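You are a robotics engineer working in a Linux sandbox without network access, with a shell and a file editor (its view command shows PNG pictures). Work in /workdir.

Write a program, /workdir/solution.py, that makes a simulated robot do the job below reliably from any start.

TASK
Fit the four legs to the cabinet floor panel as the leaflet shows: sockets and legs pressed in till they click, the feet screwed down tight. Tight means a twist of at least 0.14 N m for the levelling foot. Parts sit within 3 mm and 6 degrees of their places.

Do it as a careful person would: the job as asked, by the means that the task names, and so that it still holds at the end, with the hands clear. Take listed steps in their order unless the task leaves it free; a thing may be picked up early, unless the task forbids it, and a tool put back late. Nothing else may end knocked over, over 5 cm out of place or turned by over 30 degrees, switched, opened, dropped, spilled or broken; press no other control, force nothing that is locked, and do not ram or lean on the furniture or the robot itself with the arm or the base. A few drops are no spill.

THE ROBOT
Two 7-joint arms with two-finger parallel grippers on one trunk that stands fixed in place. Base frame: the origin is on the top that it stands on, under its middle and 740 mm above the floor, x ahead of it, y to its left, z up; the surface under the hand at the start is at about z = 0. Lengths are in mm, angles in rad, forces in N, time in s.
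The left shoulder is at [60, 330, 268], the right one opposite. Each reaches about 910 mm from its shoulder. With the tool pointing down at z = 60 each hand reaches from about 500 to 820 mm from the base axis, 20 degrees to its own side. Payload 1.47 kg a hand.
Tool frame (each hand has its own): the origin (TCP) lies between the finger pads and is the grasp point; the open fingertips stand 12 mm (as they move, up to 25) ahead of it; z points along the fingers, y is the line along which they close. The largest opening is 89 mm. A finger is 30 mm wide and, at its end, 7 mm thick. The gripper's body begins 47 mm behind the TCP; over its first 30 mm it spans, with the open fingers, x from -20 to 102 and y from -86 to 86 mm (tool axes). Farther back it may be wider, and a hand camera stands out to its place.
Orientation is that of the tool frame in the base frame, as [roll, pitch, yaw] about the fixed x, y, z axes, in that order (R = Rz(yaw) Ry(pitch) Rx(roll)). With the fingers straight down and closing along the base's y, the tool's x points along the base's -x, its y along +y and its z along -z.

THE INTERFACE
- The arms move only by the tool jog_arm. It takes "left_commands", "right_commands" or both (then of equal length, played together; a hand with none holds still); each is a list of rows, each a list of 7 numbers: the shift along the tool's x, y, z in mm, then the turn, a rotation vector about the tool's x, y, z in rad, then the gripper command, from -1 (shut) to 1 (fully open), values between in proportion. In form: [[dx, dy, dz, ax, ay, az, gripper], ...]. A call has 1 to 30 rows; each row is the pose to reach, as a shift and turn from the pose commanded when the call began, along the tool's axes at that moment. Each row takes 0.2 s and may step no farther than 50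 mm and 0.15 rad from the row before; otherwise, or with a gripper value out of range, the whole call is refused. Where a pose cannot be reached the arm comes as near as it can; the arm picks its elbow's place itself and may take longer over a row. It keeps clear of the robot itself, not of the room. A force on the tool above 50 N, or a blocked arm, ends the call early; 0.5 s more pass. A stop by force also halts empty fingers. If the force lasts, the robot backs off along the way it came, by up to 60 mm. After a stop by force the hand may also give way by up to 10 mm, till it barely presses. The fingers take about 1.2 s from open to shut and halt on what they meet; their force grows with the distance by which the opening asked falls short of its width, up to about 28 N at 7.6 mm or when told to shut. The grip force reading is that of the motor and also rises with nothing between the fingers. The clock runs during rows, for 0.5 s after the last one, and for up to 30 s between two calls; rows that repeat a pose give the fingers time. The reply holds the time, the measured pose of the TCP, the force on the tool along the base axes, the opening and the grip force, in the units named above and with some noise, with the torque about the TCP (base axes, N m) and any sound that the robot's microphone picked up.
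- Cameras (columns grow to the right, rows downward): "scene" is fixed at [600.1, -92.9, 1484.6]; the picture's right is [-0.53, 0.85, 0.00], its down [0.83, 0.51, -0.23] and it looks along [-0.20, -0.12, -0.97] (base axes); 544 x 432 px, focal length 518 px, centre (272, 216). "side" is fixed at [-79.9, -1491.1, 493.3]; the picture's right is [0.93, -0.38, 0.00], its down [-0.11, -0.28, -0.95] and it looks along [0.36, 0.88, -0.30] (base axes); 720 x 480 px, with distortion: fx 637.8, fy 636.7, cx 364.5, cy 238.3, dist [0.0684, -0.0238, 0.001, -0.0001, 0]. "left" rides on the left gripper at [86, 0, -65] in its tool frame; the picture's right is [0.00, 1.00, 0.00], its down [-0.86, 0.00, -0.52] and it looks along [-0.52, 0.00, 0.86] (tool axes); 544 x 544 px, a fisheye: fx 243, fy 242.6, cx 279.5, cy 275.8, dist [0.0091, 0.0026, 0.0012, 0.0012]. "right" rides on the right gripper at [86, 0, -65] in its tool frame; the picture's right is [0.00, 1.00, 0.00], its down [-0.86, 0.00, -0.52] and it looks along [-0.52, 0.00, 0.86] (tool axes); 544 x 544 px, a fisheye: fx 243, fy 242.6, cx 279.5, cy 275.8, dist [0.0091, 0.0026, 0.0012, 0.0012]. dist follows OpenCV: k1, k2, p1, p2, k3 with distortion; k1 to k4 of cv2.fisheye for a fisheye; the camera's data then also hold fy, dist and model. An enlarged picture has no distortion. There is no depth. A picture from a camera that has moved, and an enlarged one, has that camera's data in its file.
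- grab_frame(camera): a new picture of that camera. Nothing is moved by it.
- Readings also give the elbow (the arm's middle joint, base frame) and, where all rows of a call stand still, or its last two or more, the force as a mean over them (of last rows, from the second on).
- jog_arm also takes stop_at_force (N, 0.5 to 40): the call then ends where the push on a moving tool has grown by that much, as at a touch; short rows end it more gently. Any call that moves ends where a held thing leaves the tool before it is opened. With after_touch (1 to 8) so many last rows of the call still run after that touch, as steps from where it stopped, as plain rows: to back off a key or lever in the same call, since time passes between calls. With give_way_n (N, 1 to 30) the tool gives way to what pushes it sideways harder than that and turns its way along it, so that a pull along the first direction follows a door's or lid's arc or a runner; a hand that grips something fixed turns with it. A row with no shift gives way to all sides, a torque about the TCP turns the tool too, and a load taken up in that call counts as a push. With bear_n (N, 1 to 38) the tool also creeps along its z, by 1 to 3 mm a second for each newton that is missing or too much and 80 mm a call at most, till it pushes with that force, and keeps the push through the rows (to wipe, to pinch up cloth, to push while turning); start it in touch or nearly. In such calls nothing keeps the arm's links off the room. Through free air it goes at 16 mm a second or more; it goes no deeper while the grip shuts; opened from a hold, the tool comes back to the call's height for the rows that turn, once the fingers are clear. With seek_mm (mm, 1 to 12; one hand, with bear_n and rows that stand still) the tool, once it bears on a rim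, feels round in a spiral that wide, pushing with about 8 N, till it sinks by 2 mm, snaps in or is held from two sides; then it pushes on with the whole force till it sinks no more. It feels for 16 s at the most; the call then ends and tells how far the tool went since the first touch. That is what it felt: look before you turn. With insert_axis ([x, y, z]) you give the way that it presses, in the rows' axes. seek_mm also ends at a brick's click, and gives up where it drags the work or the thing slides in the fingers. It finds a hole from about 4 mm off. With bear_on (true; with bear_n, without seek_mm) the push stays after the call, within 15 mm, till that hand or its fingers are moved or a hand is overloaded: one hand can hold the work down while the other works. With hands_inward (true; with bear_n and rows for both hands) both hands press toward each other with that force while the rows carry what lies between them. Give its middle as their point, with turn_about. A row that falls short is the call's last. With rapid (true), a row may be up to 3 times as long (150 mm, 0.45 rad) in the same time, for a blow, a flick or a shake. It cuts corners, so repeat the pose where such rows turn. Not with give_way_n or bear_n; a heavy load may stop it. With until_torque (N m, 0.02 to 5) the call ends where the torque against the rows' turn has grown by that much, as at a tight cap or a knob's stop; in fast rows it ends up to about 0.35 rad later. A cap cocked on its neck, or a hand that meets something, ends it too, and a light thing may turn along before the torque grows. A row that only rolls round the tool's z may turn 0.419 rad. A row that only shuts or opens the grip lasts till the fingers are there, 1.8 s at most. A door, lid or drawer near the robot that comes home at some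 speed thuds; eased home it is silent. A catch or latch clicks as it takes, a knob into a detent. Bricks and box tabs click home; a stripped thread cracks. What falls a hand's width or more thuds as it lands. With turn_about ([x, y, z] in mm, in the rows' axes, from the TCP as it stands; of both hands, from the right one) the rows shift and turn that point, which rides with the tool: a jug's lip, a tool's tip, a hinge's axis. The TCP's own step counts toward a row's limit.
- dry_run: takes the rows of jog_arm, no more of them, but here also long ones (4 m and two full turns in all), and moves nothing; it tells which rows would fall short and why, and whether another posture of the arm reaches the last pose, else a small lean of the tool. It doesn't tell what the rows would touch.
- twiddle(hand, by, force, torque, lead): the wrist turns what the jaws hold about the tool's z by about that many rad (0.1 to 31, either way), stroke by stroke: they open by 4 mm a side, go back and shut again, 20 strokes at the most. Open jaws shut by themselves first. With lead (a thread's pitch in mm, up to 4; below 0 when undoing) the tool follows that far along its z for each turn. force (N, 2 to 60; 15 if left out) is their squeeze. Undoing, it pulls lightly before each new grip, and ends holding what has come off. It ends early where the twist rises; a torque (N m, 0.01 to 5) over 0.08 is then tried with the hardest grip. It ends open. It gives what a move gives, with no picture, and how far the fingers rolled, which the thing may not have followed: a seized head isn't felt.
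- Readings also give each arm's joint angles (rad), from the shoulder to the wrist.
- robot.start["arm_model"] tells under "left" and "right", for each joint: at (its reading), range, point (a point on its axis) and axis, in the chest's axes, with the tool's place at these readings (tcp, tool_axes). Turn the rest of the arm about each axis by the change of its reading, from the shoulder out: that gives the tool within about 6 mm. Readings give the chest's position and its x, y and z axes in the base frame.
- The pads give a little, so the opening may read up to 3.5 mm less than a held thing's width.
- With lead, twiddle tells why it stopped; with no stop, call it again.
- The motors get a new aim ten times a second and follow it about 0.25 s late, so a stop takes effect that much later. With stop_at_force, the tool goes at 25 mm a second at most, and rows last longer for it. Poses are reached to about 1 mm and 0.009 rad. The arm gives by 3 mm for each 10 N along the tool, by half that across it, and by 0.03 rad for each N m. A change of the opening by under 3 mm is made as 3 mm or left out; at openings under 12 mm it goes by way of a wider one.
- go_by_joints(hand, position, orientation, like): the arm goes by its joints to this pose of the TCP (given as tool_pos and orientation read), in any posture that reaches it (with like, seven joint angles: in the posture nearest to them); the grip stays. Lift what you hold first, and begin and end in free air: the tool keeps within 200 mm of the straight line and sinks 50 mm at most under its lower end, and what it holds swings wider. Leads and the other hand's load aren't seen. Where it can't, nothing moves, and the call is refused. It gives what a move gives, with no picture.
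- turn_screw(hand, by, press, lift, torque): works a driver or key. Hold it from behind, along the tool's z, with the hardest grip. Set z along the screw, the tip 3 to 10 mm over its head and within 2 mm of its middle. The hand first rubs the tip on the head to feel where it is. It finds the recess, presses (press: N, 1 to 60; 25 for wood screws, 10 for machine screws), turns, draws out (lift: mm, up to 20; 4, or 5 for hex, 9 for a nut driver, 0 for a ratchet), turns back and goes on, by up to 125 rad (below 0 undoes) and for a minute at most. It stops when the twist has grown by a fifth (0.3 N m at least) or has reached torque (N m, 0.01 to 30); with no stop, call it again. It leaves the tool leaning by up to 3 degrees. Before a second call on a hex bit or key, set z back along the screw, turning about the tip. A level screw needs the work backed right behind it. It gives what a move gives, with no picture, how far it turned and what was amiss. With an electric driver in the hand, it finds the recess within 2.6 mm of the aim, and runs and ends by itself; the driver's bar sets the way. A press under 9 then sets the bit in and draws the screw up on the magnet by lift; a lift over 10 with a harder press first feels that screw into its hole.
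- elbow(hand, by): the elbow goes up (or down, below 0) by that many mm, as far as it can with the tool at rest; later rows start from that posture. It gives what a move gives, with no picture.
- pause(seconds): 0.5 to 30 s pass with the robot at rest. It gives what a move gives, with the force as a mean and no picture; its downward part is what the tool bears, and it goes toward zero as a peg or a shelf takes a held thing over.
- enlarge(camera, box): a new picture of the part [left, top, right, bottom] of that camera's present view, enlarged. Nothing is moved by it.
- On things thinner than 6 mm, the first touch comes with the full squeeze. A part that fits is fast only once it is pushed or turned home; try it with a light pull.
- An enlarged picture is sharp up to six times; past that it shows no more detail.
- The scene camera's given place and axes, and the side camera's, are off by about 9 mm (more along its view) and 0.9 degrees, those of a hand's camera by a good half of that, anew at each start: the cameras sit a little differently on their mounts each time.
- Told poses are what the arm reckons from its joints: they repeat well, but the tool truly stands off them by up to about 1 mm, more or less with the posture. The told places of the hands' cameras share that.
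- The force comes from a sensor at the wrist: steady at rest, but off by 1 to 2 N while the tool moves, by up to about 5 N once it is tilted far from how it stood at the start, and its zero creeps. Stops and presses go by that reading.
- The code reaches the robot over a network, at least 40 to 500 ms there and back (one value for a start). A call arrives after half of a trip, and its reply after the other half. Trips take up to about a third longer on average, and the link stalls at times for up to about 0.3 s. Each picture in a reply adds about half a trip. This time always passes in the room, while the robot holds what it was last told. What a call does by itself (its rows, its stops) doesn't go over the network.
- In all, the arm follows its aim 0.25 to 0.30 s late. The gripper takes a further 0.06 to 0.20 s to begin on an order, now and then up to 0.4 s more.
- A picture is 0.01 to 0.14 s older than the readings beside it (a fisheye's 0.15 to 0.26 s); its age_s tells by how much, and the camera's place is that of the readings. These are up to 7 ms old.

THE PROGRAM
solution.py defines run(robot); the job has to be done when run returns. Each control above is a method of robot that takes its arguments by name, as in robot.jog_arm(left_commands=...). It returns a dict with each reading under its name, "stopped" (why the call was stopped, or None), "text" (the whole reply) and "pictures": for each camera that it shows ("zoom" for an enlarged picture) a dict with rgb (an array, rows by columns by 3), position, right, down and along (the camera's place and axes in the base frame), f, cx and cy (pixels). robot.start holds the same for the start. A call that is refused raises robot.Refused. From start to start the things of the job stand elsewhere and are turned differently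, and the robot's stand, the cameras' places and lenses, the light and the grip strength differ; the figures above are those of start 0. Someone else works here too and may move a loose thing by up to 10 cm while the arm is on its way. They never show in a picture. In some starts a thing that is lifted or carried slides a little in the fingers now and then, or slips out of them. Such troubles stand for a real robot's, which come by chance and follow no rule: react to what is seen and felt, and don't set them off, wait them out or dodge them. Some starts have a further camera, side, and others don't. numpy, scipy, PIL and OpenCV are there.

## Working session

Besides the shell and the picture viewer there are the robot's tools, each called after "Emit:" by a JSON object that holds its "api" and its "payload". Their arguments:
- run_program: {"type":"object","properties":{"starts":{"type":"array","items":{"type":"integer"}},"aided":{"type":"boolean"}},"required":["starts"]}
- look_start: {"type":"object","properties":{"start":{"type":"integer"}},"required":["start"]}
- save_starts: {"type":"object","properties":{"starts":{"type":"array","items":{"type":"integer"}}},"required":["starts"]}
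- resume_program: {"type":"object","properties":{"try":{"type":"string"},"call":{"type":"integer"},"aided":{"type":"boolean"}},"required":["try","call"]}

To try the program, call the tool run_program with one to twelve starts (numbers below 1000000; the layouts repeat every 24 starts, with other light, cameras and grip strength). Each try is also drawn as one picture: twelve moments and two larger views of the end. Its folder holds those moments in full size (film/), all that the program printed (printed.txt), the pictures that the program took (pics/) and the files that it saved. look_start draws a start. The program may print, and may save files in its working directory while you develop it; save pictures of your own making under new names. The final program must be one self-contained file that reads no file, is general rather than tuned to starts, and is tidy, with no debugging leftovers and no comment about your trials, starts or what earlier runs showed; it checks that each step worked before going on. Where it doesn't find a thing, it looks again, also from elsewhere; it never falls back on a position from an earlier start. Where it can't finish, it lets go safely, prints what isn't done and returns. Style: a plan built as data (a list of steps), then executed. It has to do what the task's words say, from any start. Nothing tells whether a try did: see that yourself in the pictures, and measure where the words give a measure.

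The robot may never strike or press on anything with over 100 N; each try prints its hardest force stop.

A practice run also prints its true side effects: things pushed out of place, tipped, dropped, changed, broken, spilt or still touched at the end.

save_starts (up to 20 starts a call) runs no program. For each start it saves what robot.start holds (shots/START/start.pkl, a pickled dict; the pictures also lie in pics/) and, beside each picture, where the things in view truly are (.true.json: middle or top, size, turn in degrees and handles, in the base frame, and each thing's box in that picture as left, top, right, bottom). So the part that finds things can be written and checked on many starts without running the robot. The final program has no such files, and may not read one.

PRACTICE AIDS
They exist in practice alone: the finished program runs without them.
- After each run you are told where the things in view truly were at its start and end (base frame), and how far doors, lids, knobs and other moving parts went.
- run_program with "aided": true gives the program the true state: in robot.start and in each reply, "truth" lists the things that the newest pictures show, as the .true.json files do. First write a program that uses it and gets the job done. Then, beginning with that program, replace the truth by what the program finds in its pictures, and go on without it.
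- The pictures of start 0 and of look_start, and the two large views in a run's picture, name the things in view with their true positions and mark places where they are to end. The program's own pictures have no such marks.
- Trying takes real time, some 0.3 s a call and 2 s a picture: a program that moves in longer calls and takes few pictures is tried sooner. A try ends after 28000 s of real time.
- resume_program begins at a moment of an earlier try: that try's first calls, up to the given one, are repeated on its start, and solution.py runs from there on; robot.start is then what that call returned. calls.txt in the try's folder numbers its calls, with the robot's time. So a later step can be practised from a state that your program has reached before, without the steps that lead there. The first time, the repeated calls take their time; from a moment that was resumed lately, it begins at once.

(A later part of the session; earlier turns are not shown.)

View /workdir/m1.png

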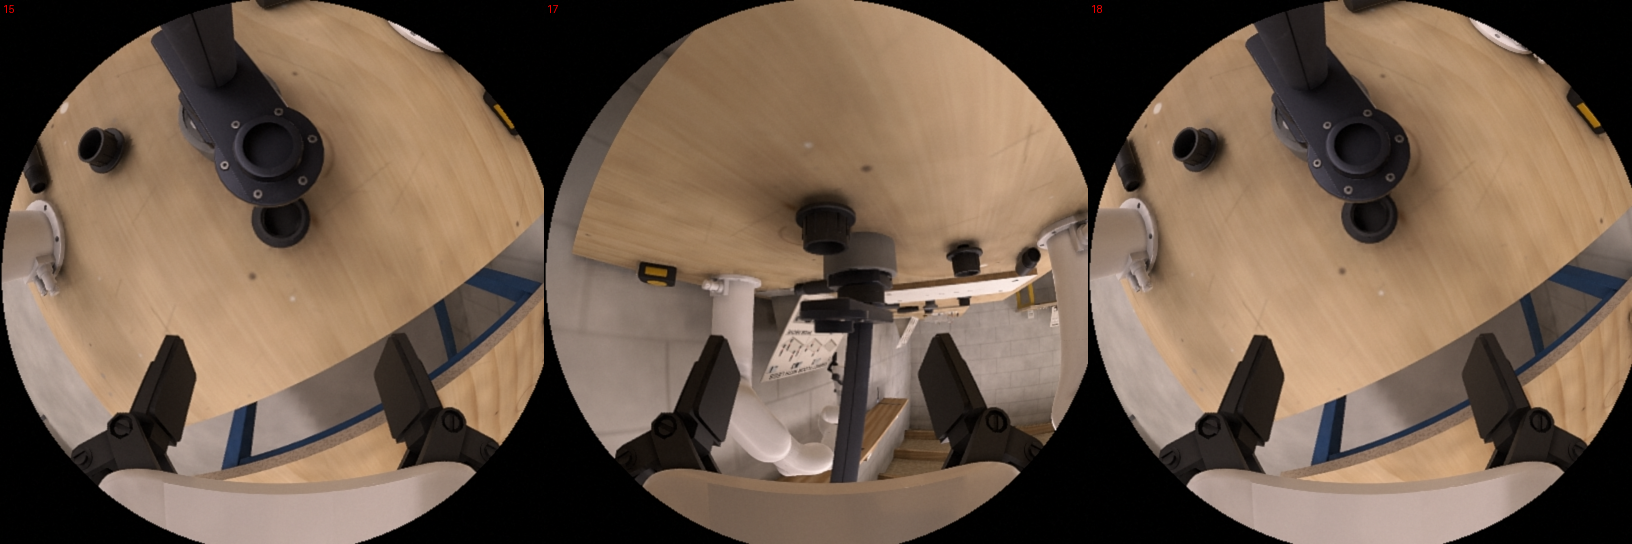

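```bash
cd /workdir; wc -l src/*.py; cat src/10_model.py
```

```text
   471 src/10_model.py
   363 src/20_vision.py
   156 src/30_parts.py
   402 src/40_plan.py
    83 src/50_rig.py
   505 src/60_job.py
    81 src/90_dev.py
  2061 total
"""Fit four sockets, four legs and four levelling feet to a cabinet floor panel.

The hand cameras find the bench, the leaflet, the panel and the parts, and are
calibrated on the panel. Arm moves are planned against that model. Lengths are
in mm, angles in rad; a pose is a 4 x 4 matrix in the base frame.
"""

import itertools
import re
from collections import namedtuple
from functools import lru_cache

import cv2
import numpy as np
from scipy import ndimage
from scipy.optimize import linear_sum_assignment
from scipy.spatial.transform import Rotation

# ---------------------------------------------------------------- the things

BENCH = (1400.0, 900.0)
LEAFLET = (420.0, 193.0, 265.0)
PANEL = (450.0, 264.0, 18.0)
HOLES = np.array([[175.0, 85, 18], [-175, 85, 18], [-175, -85, 18], [175, -85, 18]])
HOLE_RADIUS = 10.0

# A part is a stack of cylinders (from, to, radius) along its own z, which
# points up once it is fitted.
SHAPES = {
    'socket': ((0, 12, 9.75), (12, 17, 29.0), (17, 44, 20.8)),
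    'leg': ((0, 75.5, 16.3), (75.5, 101, 14.3), (101, 105, 13.0)),
    'foot': ((0, 28, 19.5), (28, 40, 28.5)),
}
CLUTTER = ((0, 70, 55.0),)      # room taken up by a thing that is no part of the job
# Elevations of that axis at which a part can rest; the usual one comes first.
RESTS = {
    'socket': np.radians([90, -90, -17.5, 58]),
    'leg': np.radians([0, 90, -90]),
    'foot': np.radians([90, -90, 17.8]),
}
# Held from its upper end, then from its lower end: the width between the pads
# and the place along the axis that the fingertips reach.
GRIPS = {
    'socket': ((42.0, 20.0), (58.0, 26.0)),
    'leg': ((32.5, 38.0), (32.5, 72.0)),
    'foot': ((57.0, 17.0), (39.0, 25.0)),
}
# Height of a part's lower end over the bench: at first touch, and when home.
ENTRY = {'socket': 18.0, 'leg': 50.0, 'foot': 128.0}
SEAT = {'socket': 6.0, 'leg': 23.0, 'foot': 101.0}
THREAD_START = 110.0
THREAD_PITCH = 3.0
TIGHT = 0.25

UP = np.array([0.0, 0.0, 1.0])


class Setback(Exception):
    """A step did not work out, and may be tried again."""


# ------------------------------------------------------------------ geometry

def pose_of(position=(0, 0, 0), turn=(0, 0, 0)):
    """The pose with this position and this rotation vector."""
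    pose = np.eye(4)
    pose[:3, :3] = cv2.Rodrigues(np.array(turn, float))[0]
    pose[:3, 3] = position
    return pose


def flat_pose(x, y, yaw):
    return pose_of((x, y, 0), (0, 0, yaw))


def inverse(pose):
    return np.linalg.inv(pose)


def apply(pose, points):
    return np.asarray(points, float) @ pose[:3, :3].T + pose[:3, 3]


def shifted(pose, shift):
    return pose_of(shift) @ pose


def turn_of(matrix):
    return Rotation.from_matrix(matrix[:3, :3]).as_rotvec()


def yaw_of(pose):
    """Heading of a pose whose y axis is level."""
    return np.arctan2(-pose[0, 1], pose[1, 1])


def length(vectors):
    return np.linalg.norm(vectors, axis=-1)


def axis_turns(axis, angles):
    """Rotation matrices about coordinate axis 0, 1 or 2."""
    i, j = (axis + 1) % 3, (axis + 2) % 3
    turns = np.zeros(np.shape(angles) + (3, 3))
    turns[..., axis, axis] = 1
    turns[..., i, i] = turns[..., j, j] = np.cos(angles)
    turns[..., j, i] = np.sin(angles)
    turns[..., i, j] = -turns[..., j, i]
    return turns


def resting_pose(kind, rest, xy, yaw, floor):
    """Pose of a part that rests on a level surface with its middle over xy."""
    elevation = RESTS[kind][rest]
    low = min(end * np.sin(elevation) - radius * np.cos(elevation)
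              for *ends, radius in SHAPES[kind] for end in ends)
    back = SHAPES[kind][-1][1] / 2 * np.cos(elevation)
    return flat_pose(*xy, yaw) @ pose_of((-back, 0, floor - low), (0, np.pi / 2 - elevation, 0))


class Part:
    """A loose part; distance is that from which it was seen, lengthened where it was seen poorly."""

    def __init__(self, kind, rest, pose, distance=0.0):
        self.kind, self.rest, self.pose, self.distance = kind, rest, pose, distance
        self.shape = SHAPES[kind]
        self.failures = 0

    @property
    def middle(self):
        return apply(self.pose, (0, 0, self.shape[-1][1] / 2))

    @property
    def standing(self):
        return abs(self.pose[2, 2]) > 0.99


# ----------------------------------------------------------------- the robot

HANDS = ('left', 'right')
OTHER = {'left': 'right', 'right': 'left'}
OPEN = 89.0
# The model is that of the right arm; the left arm is its mirror image.
MIRROR = {'left': np.array([1.0, -1, 1]), 'right': np.ones(3)}
SHOULDER = np.array([60.0, -330, 268])
OFFSETS = np.array([[0, 0, 0], [0, 0, 0], [0, -293, 0], [52.5, 0, 0],
                    [77.5, -342.5, 0], [0, 0, 0], [76, 97, 0]])
TWISTS = axis_turns(0, np.array([0, -1, 1, 1, 1, 1, -1]) * np.pi / 2)
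SENSE = np.array([1, 1, 1, -1, 1, 1, 1])
ZERO = np.array([0, 0, 0, np.pi, 0, 0, 0])
TOOL_LENGTH = 149.8
CAMERA = pose_of((86, 0, -65), (0, -0.5427, 0)) @ flat_pose(0, 0, np.pi / 2)
LOWER = np.array([-3.054, -2.025, -3.054, -0.052, -3.054, -1.658, -3.054])
UPPER = np.array([3.054, 2.059, 3.054, 3.159, 3.054, 3.107, 3.054])

# Capsules (link, end, end, radius) around the links.
LINKS = (
    (0, (0, 0, -110), (0, 0, 0), 52), (0, (0, 0, 0), (0, 45, 0), 52),
    (1, (0, 0, 85), (0, -115, 85), 52), (1, (0, -120, 85), (0, -120, 0), 50),
    (1, (0, -120, 0), (0, -210, 0), 47),
    (2, (0, 0, -90), (52, 0, 0), 48), (2, (52, 0, 0), (52, -30, 0), 45),
    (3, (0, 0, 70), (77, -60, 70), 44), (3, (77, -70, 70), (77, -70, 0), 42),
    (3, (77, -70, 0), (77, -170, 0), 41),
    (4, (0, 0, -170), (0, 60, -70), 35), (4, (0, 62, -70), (0, 62, 0), 38),
    (5, (0, 0, -30), (0, 0, 10), 42), (5, (0, 0, 10), (76, -15, 0), 42),
    (5, (76, -20, 0), (76, 70, 0), 42),
    (6, (0, 0, -30), (0, 0, 20), 42),
)
# Cylinders (end, end, radius) of the camera mast and of the right arm's base.
MAST = (
    ((0, 0, 0), (0, 0, 58), 50), ((0, 0, 58), (0, 0, 90), 33),
    ((-90, -15, 96), (70, -15, 96), 14), ((-90, 15, 96), (70, 15, 96), 14),
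    ((-88, 0, 84), (-88, 0, 125), 34), ((-8, 0, 105), (-175, 0, 720), 22),
    ((-175, 0, 700), (-175, 0, 870), 24), ((-130, -75, 820), (-130, 75, 820), 60),
)
BASE = (
    ((60, -330, 0), (60, -330, 14), 64), ((60, -330, 0), (60, -330, 170), 50),
    ((60, -330, 40), (-35, -330, 40), 32),
)


def shoulder(hand):
    return SHOULDER * MIRROR[hand]


def mirrored(hand, pose):
    flip = np.append(MIRROR[hand], 1)
    return pose * flip * flip[:, None]


def link_frames(joints):
    """Axes and origins of the seven links and the tool, for any batch of postures."""
    spins = axis_turns(2, np.asarray(joints) * SENSE + ZERO)
    axes, origin = np.eye(3), np.zeros(spins.shape[:-3] + (3,)) + SHOULDER
    all_axes, origins = [], []
    for i in range(7):
        origin = origin + axes @ OFFSETS[i]
        axes = axes @ TWISTS[i] @ spins[..., i, :, :]
        all_axes.append(axes)
        origins.append(origin)
    return (np.stack(all_axes + [axes], -3),
            np.stack(origins + [origin + TOOL_LENGTH * axes[..., 2]], -2))


def tool_pose(hand, joints):
    axes, origins = link_frames(joints)
    pose = np.eye(4)
    pose[:3, :3], pose[:3, 3] = axes[7], origins[7]
    return mirrored(hand, pose)


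def jacobian(axes, origins):
    """Tool speed for each joint's; shifts are in units of 300 mm."""
    spin = axes[..., :7, :, 2] * SENSE[:, None]
    shift = np.cross(spin, origins[..., 7:, :] - origins[..., :7, :]) / 300
    return np.swapaxes(np.concatenate([shift, spin], -1), -1, -2)


def postures(hand, pose, spare=0.08):
    """Postures that reach a pose, solved in closed form for many last joint angles."""
    pose = mirrored(hand, pose)
    t7 = np.arange(-2.96, 2.97, 0.08)
    wrist = pose[:3, :3] @ axis_turns(2, -t7) @ TWISTS[6].T
    span = pose[:3, 3] - TOOL_LENGTH * pose[:3, 2] - wrist @ OFFSETS[6] - SHOULDER
    upper, crank, knee, fore = -OFFSETS[2, 1], OFFSETS[3, 0], OFFSETS[4, 0], -OFFSETS[4, 1]
    m, n = crank * knee - upper * fore, crank * fore + upper * knee
    found = []
    with np.errstate(invalid='ignore', divide='ignore'):
        excess = (span ** 2).sum(1) - upper ** 2 - crank ** 2 - knee ** 2 - fore ** 2
        t4 = np.arctan2(n, m) - np.arccos(excess / 2 / np.hypot(m, n))
        c, s = np.cos(t4)[:, None], np.sin(t4)[:, None]
        a, b = crank + knee * c + fore * s, upper + knee * s - fore * c
        dx, dy = (span * wrist[..., 0]).sum(1), (span * wrist[..., 1]).sum(1)
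        for bend in (1, -1):
            t6 = np.arctan2(dx, dy) + bend * np.arccos((a * s - b * c)[:, 0] / np.hypot(dx, dy))
            z5 = wrist[..., 0] * np.sin(t6)[:, None] + wrist[..., 1] * np.cos(t6)[:, None]
            x3 = (c * span + b * z5) / (a * c + b * s)
            z3 = (s * span - a * z5) / (a * c + b * s)
            y3 = np.cross(z3, x3)
            t5 = np.arctan2((wrist[..., 2] * (c * x3 + s * z3)).sum(1), (wrist[..., 2] * y3).sum(1))
            t6 = (t6 + np.pi) % (2 * np.pi) - np.pi
            for k in (1, -1):
                t1, t2 = np.arctan2(k * z3[:, 1], k * z3[:, 0]), k * np.arccos(z3[:, 2])
                t3 = np.arctan2(k * y3[:, 2], -k * x3[:, 2])
                found.append((np.stack([t1, t2, t3, t4, t5, t6, t7], 1) - ZERO) * SENSE)
    found = np.concatenate(found)
    return found[((found > LOWER + spare) & (found < UPPER - spare)).all(1)]


def follow(hand, joints, goal, steps=4):
    """Postures along the straight line to a pose with the least joint motion, or None."""
    start = mirrored(hand, tool_pose(hand, joints))
    goal = mirrored(hand, goal)
    turn = turn_of(goal[:3, :3] @ start[:3, :3].T)
    way = [np.asarray(joints, float)]
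    for share in np.arange(1, steps + 1) / steps:
        position = start[:3, 3] + share * (goal[:3, 3] - start[:3, 3])
        facing = pose_of(turn=turn * share)[:3, :3] @ start[:3, :3]
        joints = way[-1]
        for _ in range(6):
            axes, origins = link_frames(joints)
            error = np.append((position - origins[7]) / 300, np.cross(axes[7].T, facing.T).sum(0) / 2)
            if length(error) < 1e-3:
                break
            rates = jacobian(axes, origins)
            joints = joints + rates.T @ np.linalg.solve(rates @ rates.T + 1e-4 * np.eye(6), error)
        else:
            return None
        if (joints < LOWER + 0.03).any() or (joints > UPPER - 0.03).any():
            return None
        way.append(joints)
    return np.array(way)


def beads(start, end, radius):
    """Spheres (x, y, z, radius) that fill a capsule."""
    count = 1 + int(np.ceil(length(np.subtract(end, start)) / radius))
    return np.c_[np.linspace(start, end, count), np.full(count, radius)]


def fingertip(opening):
    """How far the fingertips stand ahead of the TCP."""
    return np.interp(opening, (33, 42, 58, 75, 89), (24.5, 23.5, 21.5, 17.5, 12))


@lru_cache(maxsize=None)
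def hand_spheres(opening):
    """Spheres that fill the gripper and its camera, in the tool frame."""
    tip, pad = fingertip(opening), opening / 2
    knuckle = (0, np.interp(opening, (0, 33, 58, 89), (42, 57, 67, 77)),
               np.interp(opening, (0, 33, 58, 89), (-42, -48, -55, -68)))
    half = np.concatenate([
        beads((-12, pad + 4, tip - 4), (12, pad + 4, tip - 4), 4.5)[::2],
        *(beads((-9, pad + 7, tip - back), (9, pad + 7, tip - back), 7.5)[::3] for back in (12, 23, 34)),
        beads((0, pad + 12, tip - 45), knuckle, 12), beads(knuckle, (0, 45, -82), 12)[1:],
        [(x, y, -60, 16) for x in (-10, 10) for y in (12, 36)], [(0, 24, -90, 32), (0, 10, -120, 39)]])
    middle = [(-40, 0, -100, 23), (91, 0, -77, 22), (68, 0, -99, 11), (48, 0, -112, 11)]
    return np.concatenate([half, half * (1, -1, 1, 1), middle])


def part_spheres(shape, pose):
    """Spheres that fill a part."""
    spheres = []
    for low, high, radius in shape:
        size = min(radius, max((high - low) / 2, 6))
        if size > 0.6 * radius:
            inset = min(radius, (high - low) / 2)
            spheres += list(beads((0, 0, low + inset), (0, 0, high - inset), radius))
        else:
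            spheres += [((radius - size) * np.cos(a), (radius - size) * np.sin(a), (low + high) / 2, size)
                        for a in np.arange(10) * np.pi / 5]
    spheres = np.array(spheres, float)
    return np.c_[apply(pose, spheres[:, :3]), spheres[:, 3]]


class Body:
    """Spheres that fill one arm, its hand and the load in it."""

    def __init__(self, hand, opening=OPEN, load=None):
        groups = [(link, beads(*capsule)) for link, *capsule in LINKS]
        groups.append((7, hand_spheres(round(opening))))
        if load is not None:
            groups.append((7, load))
        self.hand, self.loaded = hand, load is not None
        self.link = np.concatenate([np.full(len(spheres), link) for link, spheres in groups])
        spheres = np.concatenate([spheres for _, spheres in groups])
        self.local, self.radius = spheres[:, :3], spheres[:, 3]

    def centres(self, joints):
        axes, origins = link_frames(joints)
        return MIRROR[self.hand] * np.concatenate(
            [self.local[self.link == i] @ np.swapaxes(axes[..., i, :, :], -1, -2) + origins[..., i, None, :]
             for i in range(8)], -2)

    def spheres(self, joints):
        return np.c_[self.centres(joints), self.radius]

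    def own_gap(self, centres):
        """The least gap between the wrist or hand and the rest of the arm."""
        gaps = []
        for far, near in ((self.link >= 5, self.link <= 2),
                          ((self.link == 7) & (self.local[:, 0] > 60), (self.link == 3) | (self.link == 4))):
            a, b = centres[:, far], centres[:, near]
            square = (a * a).sum(2)[:, :, None] + (b * b).sum(2)[:, None] - 2 * a @ np.swapaxes(b, 1, 2)
            gaps.append((np.sqrt(np.abs(square)) - self.radius[far, None] - self.radius[near]).min((1, 2)))
        return np.minimum(*gaps)

    def gaps(self, solids, joints):
        """For each posture, the least gap around the arm and that around the hand."""
        centres = self.centres(joints)
        moving = self.link > 0
        gaps = solids.distance(centres[:, moving]) - self.radius[moving]
        in_hand = self.link[moving] == 7
        return np.minimum(gaps[:, ~in_hand].min(1), self.own_gap(centres) + 4), gaps[:, in_hand].min(1)


# ----------------------------------------------------------------- the scene

def planes(pose, rows):
    """A convex solid as six planes (normal, offset), given in the frame of a pose."""
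    rows = np.array(list(rows) + [rows[0]] * (6 - len(rows)), float)
    rows /= length(rows[:, :3])[:, None]
    normals = rows[:, :3] @ pose[:3, :3].T
    return np.c_[normals, rows[:, 3] + normals @ pose[:3, 3]]


def cylinders_of(shape, pose):
    return [(apply(pose, (0, 0, low)), apply(pose, (0, 0, high)), radius) for low, high, radius in shape]


def fixed_cylinders():
    return list(MAST) + [(MIRROR[hand] * start, MIRROR[hand] * end, radius)
                         for hand in HANDS for start, end, radius in BASE]


class Solids:
    """Convex solids, cylinders and spheres to keep clear of."""

    def __init__(self, convex, cylinders, spheres):
        self.planes = np.concatenate(convex).astype(np.float32)
        starts, ends, radii = (np.array(column, np.float32) for column in zip(*cylinders))
        self.middles, self.radii = (starts + ends) / 2, radii
        self.halves = length(ends - starts) / 2
        self.axes = (ends - starts) / (2 * self.halves[:, None])
        self.spheres = spheres.astype(np.float32)

    def distance(self, points, reach=120.0):
        """Distance of each point from the nearest solid; exact only within reach."""
        shape = points.shape[:-1]
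        points = points.reshape(-1, 3).astype(np.float32)
        low, high = points.min(0) - reach, points.max(0) + reach
        sides = self.planes[:, :3] @ points.T - self.planes[:, 3:]
        least = sides.reshape(-1, 6, len(points)).max(1).min(0)

        def squares(centres):
            return np.abs((centres * centres).sum(1)[:, None] + (points * points).sum(1) - 2 * centres @ points.T)

        size = (self.halves + self.radii)[:, None]
        near = ((self.middles + size > low) & (self.middles - size < high)).all(1)
        if near.any():
            along = self.axes[near] @ points.T - (self.axes[near] * self.middles[near]).sum(1)[:, None]
            out = np.sqrt(np.abs(squares(self.middles[near]) - along ** 2)) - self.radii[near, None]
            over = np.abs(along) - self.halves[near, None]
            gaps = np.where((out > 0) & (over > 0), np.sqrt(out * out + over * over), np.maximum(out, over))
            least = np.minimum(least, gaps.min(0))
        near = ((self.spheres[:, :3] > low - 50) & (self.spheres[:, :3] < high + 50)).all(1)
        if near.any():
            gaps = np.sqrt(squares(self.spheres[near, :3])) - self.spheres[near, 3:]
            least = np.minimum(least, gaps.min(0))
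        return least.reshape(shape)


class Scene:
    """What is known of the room. The y axes of bench and leaflet point to the wall."""

    def __init__(self):
        self.bench = self.leaflet = self.panel = None
        self.loose = []
        self.clutter = []
        self.fitted = [[] for _ in HOLES]

    def hole_pose(self, hole, height=0.0):
        return self.panel @ pose_of((*HOLES[hole, :2], height))

    def stack(self, hole):
        """The shape of what stands out of a hole."""
        return tuple((max(low + SEAT[kind], PANEL[2]), high + SEAT[kind], radius)
                     for kind in self.fitted[hole] for low, high, radius in SHAPES[kind]
                     if high + SEAT[kind] > PANEL[2])

    def inset(self, thing, size, points):
        """How far points lie inside the outline of the bench or the panel."""
        local = apply(inverse(thing), points)[..., :2]
        return (np.array(size[:2]) / 2 - np.abs(local)).min(-1)

    def floor(self, point):
        return PANEL[2] if self.inset(self.panel, PANEL, point) > 0 else 0.0

    def leaflet_corners(self):
        width, depth, height = LEAFLET
        return apply(self.leaflet, [(side * width / 2, y, z) for side in (-1, 1)
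                                    for y, z in ((-depth / 2, 0), (depth / 2, 0), (30, height))])

    def solids(self, spheres=np.zeros((0, 4)), skip_part=None, skip_hole=None):
        end, wall = BENCH[0] / 2, BENCH[1] / 2
        width, depth, height = LEAFLET
        convex = [
            planes(np.eye(4), [(0, 0, 1, 0)]),
            planes(self.bench, [(0, -1, 0, 25 - wall)]),
            # The shelf on the wall, with its brackets.
            planes(self.bench, [(0, -1, 0, 300 - wall), (0, -0.72, -1, -0.72 * wall - 520)]),
            # Whatever stands beyond the ends of the bench.
            planes(self.bench, [(-1, 0, 0, -end - 200), (0, 0, 1, 520)]),
            planes(self.bench, [(1, 0, 0, -end - 200), (0, 0, 1, 520)]),
            planes(self.leaflet, [(1, 0, 0, width / 2 + 12), (-1, 0, 0, width / 2 + 12), (0, 0, 1, height + 10),
                                  (0, -1, 0.46, depth / 2 + 12), (0, 1, 0, depth / 2 + 12)]),
            planes(self.panel, [(1, 0, 0, PANEL[0] / 2), (-1, 0, 0, PANEL[0] / 2), (0, 1, 0, PANEL[1] / 2),
                                (0, -1, 0, PANEL[1] / 2), (0, 0, 1, PANEL[2])]),
        ]
        cylinders = [(start, end, radius + 4) for start, end, radius in fixed_cylinders()]
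        for xy in self.clutter:
            cylinders += cylinders_of(CLUTTER, flat_pose(*xy, 0))
        for part in self.loose:
            if part is not skip_part:
                cylinders += cylinders_of(part.shape, part.pose)
        for hole in range(len(HOLES)):
            if hole != skip_hole:
                cylinders += cylinders_of(self.stack(hole), self.hole_pose(hole))
        return Solids(convex, cylinders, spheres)
```

```bash
cd /workdir; cat src/40_plan.py
```

```text
# ------------------------------------------------------------------ planning

PAD = 16.0          # half the width of a finger pad
HOVER = 100.0       # the hand comes straight down from this far above its work
STROKE = 2.0        # the longest turn of the hand with one grip on a foot
GRIP_ANGLES = np.radians(np.arange(-165, 181, 15))
SPINS = np.radians(np.arange(0, 360, 15))
LEVERS = np.array([800, 750, 500, 500, 260, 260, 130])
# A place to work: the tool's pose there, the way back from it, and the postures at both ends of that.
Station = namedtuple('Station', 'cost pose back low high')
# A way to hold a part: its pose in the tool frame, and the width between the pads.
Grasp = namedtuple('Grasp', 'angle pose width')
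# A way to move a part; spot is its pose at a stop on the way, or None for the hole.
Transfer = namedtuple('Transfer', 'cost hand part grasp opening pick place spot')


def grasp_of(part, angle):
    """Pads across the part's axis; at angle 0 the fingers point along it, from its upper end."""
    sine, cosine = np.sin(angle), np.cos(angle)
    from_below = cosine < -0.3
    width, stop = GRIPS[part.kind][int(from_below)]
    tip = fingertip(width)
    overlap = 12.5 if part.kind == 'leg' and not part.standing else PAD
    axis = np.array([sine, 0, -cosine])
    across = np.array([cosine * (1 if angle >= 0 else -1), 0, abs(sine)])
    along = (PAD if from_below else -PAD) * abs(sine) - tip * cosine - stop
    origin = across * (PAD * abs(cosine) + tip * abs(sine) - overlap) + axis * along
    return Grasp(angle, pose_of(origin, (0, np.pi - angle, 0)), width)


def tool_poses(pose, grasp, skews=(0,)):
    """Poses of the tool that hold a part at this pose, with the pads upright."""
    spins = SPINS if abs(pose[2, 2]) > 0.99 else (0, np.pi)
    poses = [pose @ flat_pose(0, 0, spin) @ inverse(grasp.pose) for spin in spins]
    return [shifted(flat_pose(0, 0, skew) @ shifted(tool, -tool[:3, 3]), tool[:3, 3])
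            for tool in poses if tool[2, 2] < 0.02 for skew in skews]


def strain(joints):
    """How awkward postures are: near a limit, twisted or short of freedom."""
    spare = np.minimum(joints - LOWER, UPPER - joints)
    rates = jacobian(*link_frames(joints))
    freedom = np.sqrt(np.abs(np.linalg.det(rates @ np.swapaxes(rates, -1, -2))))
    return (np.exp(-spare / 0.2).sum(-1) + 0.15 * joints[..., 2] ** 2 + 0.1 * joints[..., 4] ** 2
            + 0.6 * np.maximum(-joints[..., 5], 0) + np.maximum(np.abs(joints[..., 0]) - 2, 0)
            + 0.08 / (freedom + 0.03))


class Planner:
    """Finds grasps, viewpoints and ways for one arm while the other stays parked."""

    def __init__(self, scene, rig):
        self.scene, self.rig = scene, rig
        self.random = np.random.default_rng(1)
        self.parking = {hand: rig.joints(hand) for hand in HANDS}
        self.barred = {hand: [] for hand in HANDS}      # postures to which no way was found

    def solids(self, hand, parked=True, **skip):
        other = OTHER[hand]
        joints = self.parking[other] if parked else self.rig.joints(other)
        spheres = Body(other).spheres(joints)
        return self.scene.solids(spheres + (0, 0, 0, 8), **skip)

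    @staticmethod
    def hand_gaps(poses, backs, openings, solids):
        """For each pose, the dozen least gaps around the hand there and on its way back."""
        spheres = np.concatenate([hand_spheres(round(opening)) for opening in openings])
        points = np.array([apply(pose, spheres[:, :3]) for pose in poses])
        lifts = np.linspace(0, 1, 5 if np.any(backs) else 1)[:, None, None, None] * np.array(backs)[:, None]
        return np.sort((solids.distance(points + lifts) - spheres[:, 3]).min(0), 1)[:, :12]

    def rise_to_turn(self, hand):
        """How far a hand should rise to be turned once round, or None if there is no room for that."""
        joints, solids = self.rig.joints(hand), self.solids(hand, parked=False)
        tool = tool_pose(hand, joints)
        for height in (350, 320, 290):
            rise = max(height - tool[2, 3], 0)
            way = follow(hand, joints, shifted(tool, rise * UP))
            if way is not None:
                turned = np.tile(way[-1], (len(SPINS), 1))
                turned[:, 6] = SPINS - np.pi
                if np.minimum(*Body(hand).gaps(solids, turned)).min() > 12:
                    return rise
        return None

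    def choose_parking(self):
        """For each arm a folded posture far from the work; where the room has none, it keeps its first one."""
        solids = self.scene.solids()
        for hand in HANDS:
            joints = np.array([(swing, -0.8, 0, 2.45, 0, 1.49, 0) for swing in np.arange(0.6, -2.3, -0.1)])
            body = Body(hand)
            gap = np.minimum.accumulate(np.minimum(*body.gaps(solids, joints)))
            tips = body.centres(joints)[:, -1]
            room = np.minimum(length(tips - shoulder(OTHER[hand])), 850) + np.minimum(
                length((tips - self.scene.panel[:3, 3])[:, :2]), 450)
            if gap[0] > 10:
                self.parking[hand] = joints[np.argmax(room + 12 * np.minimum(gap, 45))]

    def station(self, hand, poses, openings, solids, rise=HOVER, slant=False, least_gap=1.5):
        """The easiest of these tool poses that the hand can come to, straight down or along its fingers; or None."""
        poses = [pose for pose in poses
                 if length(pose[:3, 3] - TOOL_LENGTH * pose[:3, 2] - shoulder(hand)) < 772]
        if not poses:
            return None
        backs = np.array([rise * (-1.3 * pose[:3, 2] if slant else UP) for pose in poses])
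        gaps = self.hand_gaps(poses, backs, openings, solids)
        options = []
        for pose, back, gap in zip(poses, backs, gaps):
            joints = postures(hand, pose) if gap[0] > least_gap else []
            if len(joints):
                costs = strain(joints) + np.exp(-gap / 8).mean() + 0.03 * np.abs(joints - self.rig.joints(hand)).sum(1)
                for barred in self.barred[hand]:
                    costs += 4 * (np.abs(joints - barred)[:, :6].max(1) < 0.7)
                options += [(costs[i], pose, back, joints[i]) for i in np.argsort(costs)[:60]]
        options.sort(key=lambda option: option[0])
        body, best = Body(hand, max(openings)), None
        for first in range(0, min(len(options), 480), 40):
            batch = options[first:first + 40]
            if best and batch[0][0] > best.cost:
                break
            gaps = body.gaps(solids, np.array([option[3] for option in batch]))[0]
            costs = np.array([option[0] for option in batch]) + np.exp(-np.maximum(gaps, 0) / 25)
            for i in [i for i in np.argsort(costs) if gaps[i] > 9][:6]:
                if best and costs[i] > best.cost:
                    break
                _, pose, back, joints = batch[i]
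                way = follow(hand, joints, shifted(pose, back), 3)
                if way is not None and body.gaps(solids, way)[0].min() > 9:
                    best = Station(costs[i], pose, back, joints, way[-1])
        return best

    def pick_station(self, hand, part, grasp, skews=(0,)):
        """Where to take a part with this grasp, and how far to open for it."""
        solids = self.solids(hand, skip_part=part)
        poses = tool_poses(part.pose, grasp, skews)
        for play, slant, cost in ((10, False, 0), (4.5, False, 0.6), (6, True, 1)) if skews == (0,) else ((25, False, 0),):
            opening = min(grasp.width + 2 * play, OPEN)
            pick = self.station(hand, poses, (grasp.width, opening), solids, slant=slant)
            if pick:
                return pick._replace(cost=pick.cost + cost), opening
        return None, None

    def hole_station(self, hand, kind, hole, grasp):
        """Where to hold a part home in a hole. A foot needs room for the hand to turn."""
        solids = self.solids(hand, skip_hole=hole)
        poses = tool_poses(self.scene.hole_pose(hole, SEAT[kind]), grasp)
        rise = ENTRY[kind] - SEAT[kind] + 55
        place = self.station(hand, poses, (grasp.width, grasp.width + 16), solids, rise)
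        if place and kind == 'foot':
            stroke = self.stroke(hand, hole, place.low)[1]
            return place._replace(cost=place.cost + STROKE - stroke) if stroke > 0.7 else None
        return place

    def stroke(self, hand, hole, joints):
        """The last joint's angle at which a screwing stroke can begin, and how long that stroke can be."""
        sense = MIRROR[hand][1]
        rolls = np.arange(-30, 31) / 10
        turned = np.tile(joints, (len(rolls), 1))
        turned[:, 6] = rolls * sense
        gaps = np.minimum(*Body(hand, 72).gaps(self.solids(hand, skip_hole=hole), turned))
        now = np.argmin(np.abs(turned[:, 6] - joints[6]))
        runs = ndimage.label(gaps > min(18, gaps[now] - 1))[0]
        clear = rolls[(runs == runs[now]) & (np.abs(rolls) < 2.25)]
        if len(clear) == 0:
            return joints[6], 0.0
        stroke = min(clear[-1] - clear[0], STROKE)
        return sense * np.clip(rolls[now] - stroke / 2, clear[0], clear[-1] - stroke), stroke

    def direct(self, part, hole, places, hands=HANDS):
        """The best way to fit a part without putting it down, or None; places caches stations."""
        best = None
        for hand, angle in itertools.product(hands, sorted(GRIP_ANGLES, key=lambda a: awkward(part.kind, a))):
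            cost = awkward(part.kind, angle)
            grasp = grasp_of(part, angle)
            if cost > (best.cost - 1.0 if best else 9) or not tool_poses(part.pose, grasp):
                continue
            key = (hand, angle, part.standing)
            if key not in places:
                places[key] = self.hole_station(hand, part.kind, hole, grasp)
            if not places[key] or (best and cost + places[key].cost > best.cost - 0.3):
                continue
            pick, opening = self.pick_station(hand, part, grasp)
            if pick and (not best or cost + pick.cost + places[key].cost < best.cost):
                best = Transfer(cost + pick.cost + places[key].cost, hand, part, grasp, opening, pick, places[key], None)
        return best

    def spots(self, part, hands):
        """Free places to put a part down, the handiest for these hands first."""
        scene = self.scene
        points = at_height(GRID[::3, ::3].reshape(-1, 2), 0)
        inset = scene.inset(scene.panel, PANEL, points)
        points[inset > 0, 2] = PANEL[2]
        points = points[(scene.inset(scene.bench, BENCH, points) > 130) & (np.abs(inset) > 75)]
        room = scene.solids(skip_part=part).distance(points + 100 * UP)
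        others = [other.middle for other in scene.loose if other is not part] + list(apply(scene.panel, HOLES))
        apart = length(points[:, None, :2] - np.array(others)[:, :2]).min(1)
        costs = sum(((length((points - shoulder(hand))[:, :2]) - 420) / 200) ** 2 for hand in hands)
        costs = costs + 3 * np.exp((90 - apart) / 40) + length(points - part.middle) / 1500
        chosen = []
        for i in np.argsort(costs):
            if room[i] > 85 and apart[i] > 95 and all(length(points[i] - point) > 120 for point in chosen):
                chosen.append(points[i])
                if len(chosen) == 3:
                    break
        return chosen

    def put_station(self, hand, part, grasp, spot):
        return self.station(hand, tool_poses(spot, grasp), (grasp.width, min(grasp.width + 16, OPEN)),
                            self.solids(hand, skip_part=part))

    def resting_options(self, kind, rest, point):
        standing = abs(np.sin(RESTS[kind][rest])) > 0.99
        return [resting_pose(kind, rest, point[:2], yaw, point[2]) for yaw in ([0] if standing else SPINS[::3])]

    def by_stop(self, part, hole, places):
        """The best way to move a part to where it can be taken anew, or None."""
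        picks = []
        for skews in ((0,), (-0.35, 0.35), (-0.7, 0.7))[:1 if part.standing else 3]:
            for hand, angle in itertools.product(HANDS, GRIP_ANGLES):
                grasp = grasp_of(part, angle)
                pick, opening = self.pick_station(hand, part, grasp, skews)
                if pick:
                    picks.append((pick.cost + (1 + pick.pose[2, 2]), hand, grasp, opening, pick))
            if picks:
                break
        picks.sort(key=lambda option: option[0])
        finishers = [hand for (hand, *_), place in places.items() if place]
        finisher = min(finishers or HANDS, key=lambda hand: length(self.scene.hole_pose(hole)[:3, 3] - shoulder(hand)))
        # A part that cannot be set upright in one go is first laid on its side.
        for rest in (0, 2) if part.kind != 'leg' else (0, 1):
            best = None
            for cost, hand, grasp, opening, pick in picks:
                if best and cost > best.cost - 2:
                    break
                for point in self.spots(part, (hand, finisher)):
                    for spot in self.resting_options(part.kind, rest, point):
                        place = self.put_station(hand, part, grasp, spot)
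                        if not place or (best and cost + place.cost > best.cost - 1):
                            continue
                        onward = self.onward(part, Part(part.kind, rest, spot), hole, places)
                        if onward < np.inf and (not best or cost + place.cost + onward < best.cost):
                            best = Transfer(cost + place.cost + onward, hand, part, grasp, opening, pick, place, spot)
                    if best:
                        break
            if best:
                return best
        return None

    def onward(self, part, moved, hole, places):
        """The cost of fitting a part once it has been moved."""
        loose = self.scene.loose
        self.scene.loose = [other for other in loose if other is not part]
        transfer = self.direct(moved, hole, places)
        self.scene.loose = loose
        return transfer.cost if transfer else 20 if (part.rest, moved.rest) == (1, 2) else np.inf

    def transfer(self, kind, hole):
        """How to bring the most suitable loose part of a kind to a hole, or nearer to it."""
        scene = self.scene
        parts = [part for part in scene.loose if part.kind == kind]
        if not parts:
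            raise Setback(f'no {kind} is to be seen')
        holes = [other for other in range(len(HOLES)) if kind not in scene.fitted[other]]

        def effort(part, other):
            ends = np.array([part.middle, scene.hole_pose(other)[:3, 3]])
            return length(ends[0] - ends[1]) / 1000 + min(
                (((length((ends - shoulder(hand))[:, :2]) - 420) / 250) ** 4).sum() for hand in HANDS)

        efforts = np.array([[effort(part, other) for other in holes] for part in parts])
        ranks = efforts[:, holes.index(hole)].argsort().argsort() + 1.0
        for row, column in zip(*linear_sum_assignment(efforts)):
            ranks[row] *= holes[column] != hole
        ranks += [2.5 * part.failures + 5 * (part.distance > SIGHT) for part in parts]
        parts = [parts[i] for i in np.argsort(ranks)]
        places, found = {}, []
        for way, part in ((self.direct, parts[0]), (self.by_stop, parts[0]),
                          *itertools.product((self.direct, self.by_stop), parts[1:])):
            found += filter(None, [way(part, hole, places)])
            if found and (found[-1].cost < 4 or way == self.by_stop):
                break
        if not found:
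            raise Setback(f'no {kind} can be brought to hole {hole + 1}')
        return min(found, key=lambda transfer: transfer.cost)

    def viewpoint(self, hand, target, heights, headings=SPINS[::2]):
        """A station from which the hand's camera has a point in the clear part of its picture."""
        solids = self.solids(hand)
        for pitches in ((0.0, -0.35), (0.35,), (0.7,)):
            poses = []
            for height, heading, pitch in itertools.product(heights, headings, pitches):
                tool = pose_of((0, 0, height), (0, 0, heading)) @ pose_of(turn=(0, np.pi - pitch, 0))
                camera = tool @ CAMERA
                ray = camera[:3, :3] @ (0, -0.25, 1)
                poses.append(shifted(tool, target - camera[:3, 3] - ray * (target[2] - camera[2, 3]) / ray[2]))
            station = self.station(hand, poses, (OPEN,), solids, rise=0, least_gap=25)
            if station:
                return station
        return None

    def route(self, body, goal):
        """Postures that lead clear of everything from the present one to the goal."""
        hand, start = body.hand, self.rig.joints(body.hand)
        solids = self.solids(hand, parked=False)
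        # Ways that rise first are tried first; then ever wider ones, at random.
        vias = [follow(hand, joints, shifted(tool_pose(hand, joints), rise * UP), 3)
                for rise in (80, 170) for joints in (start, goal)]
        vias = [way[-1] for way in vias if way is not None]
        for margin, over_bench, count in ((30, body.loaded, 60), (18, body.loaded, 400), (14, False, 900)):
            share = self.random.random((count, 1))
            spread = np.linspace(0.25, 1.2, count)[:, None]
            samples = start * share + goal * (1 - share) + spread * self.random.normal(size=(count, 7))
            samples[:, 1:2] -= spread / 2
            space = FreeSpace(self.scene, body, solids, np.array([start, goal]), margin, over_bench)
            route = space.join([*vias, *np.clip(samples, LOWER + 0.15, UPPER - 0.15)])
            if route:
                return route
        self.barred[hand].append(goal)
        raise Setback(f'the {hand} arm finds no clear way')


class FreeSpace:
    """The postures that an arm may pass on its way between two ends."""

    def __init__(self, scene, body, solids, ends, margin, over_bench):
        self.scene, self.body, self.solids = scene, body, solids
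        self.ends, self.margin, self.over_bench = ends, margin, over_bench
        self.end_gaps = self.clearance(ends)

    def clearance(self, joints):
        scene, tips = self.scene, link_frames(joints)[1][:, 7] * MIRROR[self.body.hand]
        gaps = [*self.body.gaps(self.solids, joints), tips[:, 2] - 70]
        if self.over_bench:
            # What slips out has to land where it can be taken up again.
            gaps += [scene.inset(scene.bench, BENCH, tips) / 3, 20 + (450 - tips[:, 2]) / 2,
                     20 - scene.inset(scene.leaflet, LEAFLET, tips) / 3]
        return np.minimum.reduce(gaps)

    def advance(self, start, goal):
        """The clear postures on the straight way, and whether they reach its end."""
        way = np.linspace(start, goal, int(np.abs(goal - start) @ LEVERS / 45) + 2)
        # The way may be as tight as its ends are, but only near them.
        need = np.minimum(self.margin, (self.end_gaps - 3 + np.abs(way[:, None] - self.ends) @ LEVERS / 60).min(1))
        for first in range(1, len(way), 16):
            tight = self.clearance(way[first:first + 16]) < need[first:first + 16]
            if tight.any():
                return way[:first + np.argmax(tight)], False
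        return way, True

    def join(self, samples):
        """Grow a tree from either end toward the samples till they meet; returns the way, or None."""
        if self.advance(*self.ends)[1]:
            return list(self.ends)
        trees = [[[end]] for end in self.ends]
        for number, target in enumerate(samples):
            for tree in trees if number % 2 == 0 else trees[::-1]:
                branch = tree[np.argmin(np.abs(np.array([branch[-1] for branch in tree]) - target) @ LEVERS)]
                way, reached = self.advance(branch[-1], target)
                target = way[-1 if reached else len(way) * 3 // 4]
                if reached or len(way) > 2:
                    tree.append(branch + [target])
                else:
                    break
            else:
                if reached:
                    return self.shorten(trees[0][-1] + trees[1][-1][-2::-1])
        return None

    def shorten(self, route):
        for parts in (1, 3, 3, 1):
            points = [route[0]] + [point for a, b in zip(route, route[1:]) for point in np.linspace(a, b, parts + 1)[1:]]
            route, at = [points[0]], 0
            while at < len(points) - 1:
                at = next((i for i in range(len(points) - 1, at + 1, -1) if self.advance(points[at], points[i])[1]), at + 1)
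                route.append(points[at])
            route.reverse()
        return route


def awkward(kind, angle):
    """How unsuited a grip angle is for putting a part home."""
    if kind == 'foot':
        return 0 if abs(angle) < 0.01 else np.inf
    if abs(angle) > 1.6:
        return np.inf
    if kind == 'socket':
        return 1.5 * abs(angle)
    # With the camera on its upper side, a leg hides its socket.
    return abs(abs(angle) - 0.85) * (1.2 if abs(angle) > 0.85 else 0.3) + 0.6 * (angle > 0)


def pieces(hand, start, goal):
    """Stops on a straight way through joint space, so close that the tool moves nearly straight between them."""
    tips = link_frames(np.linspace(start, goal, 9))[1][:, 7]
    bow = length(tips - np.linspace(tips[0], tips[-1], 9)).max()
    sag = min(tips[0, 2], tips[-1, 2]) - tips[:, 2].min()
    if bow < 130 and sag < 30 and (np.abs(goal - start) < (1.3, 1.3, 1.0, 1.3, 1.3, 1.3, 2.8)).all():
        return [goal]
    middle = (start + goal) / 2
    return pieces(hand, start, middle) + pieces(hand, middle, goal)
```

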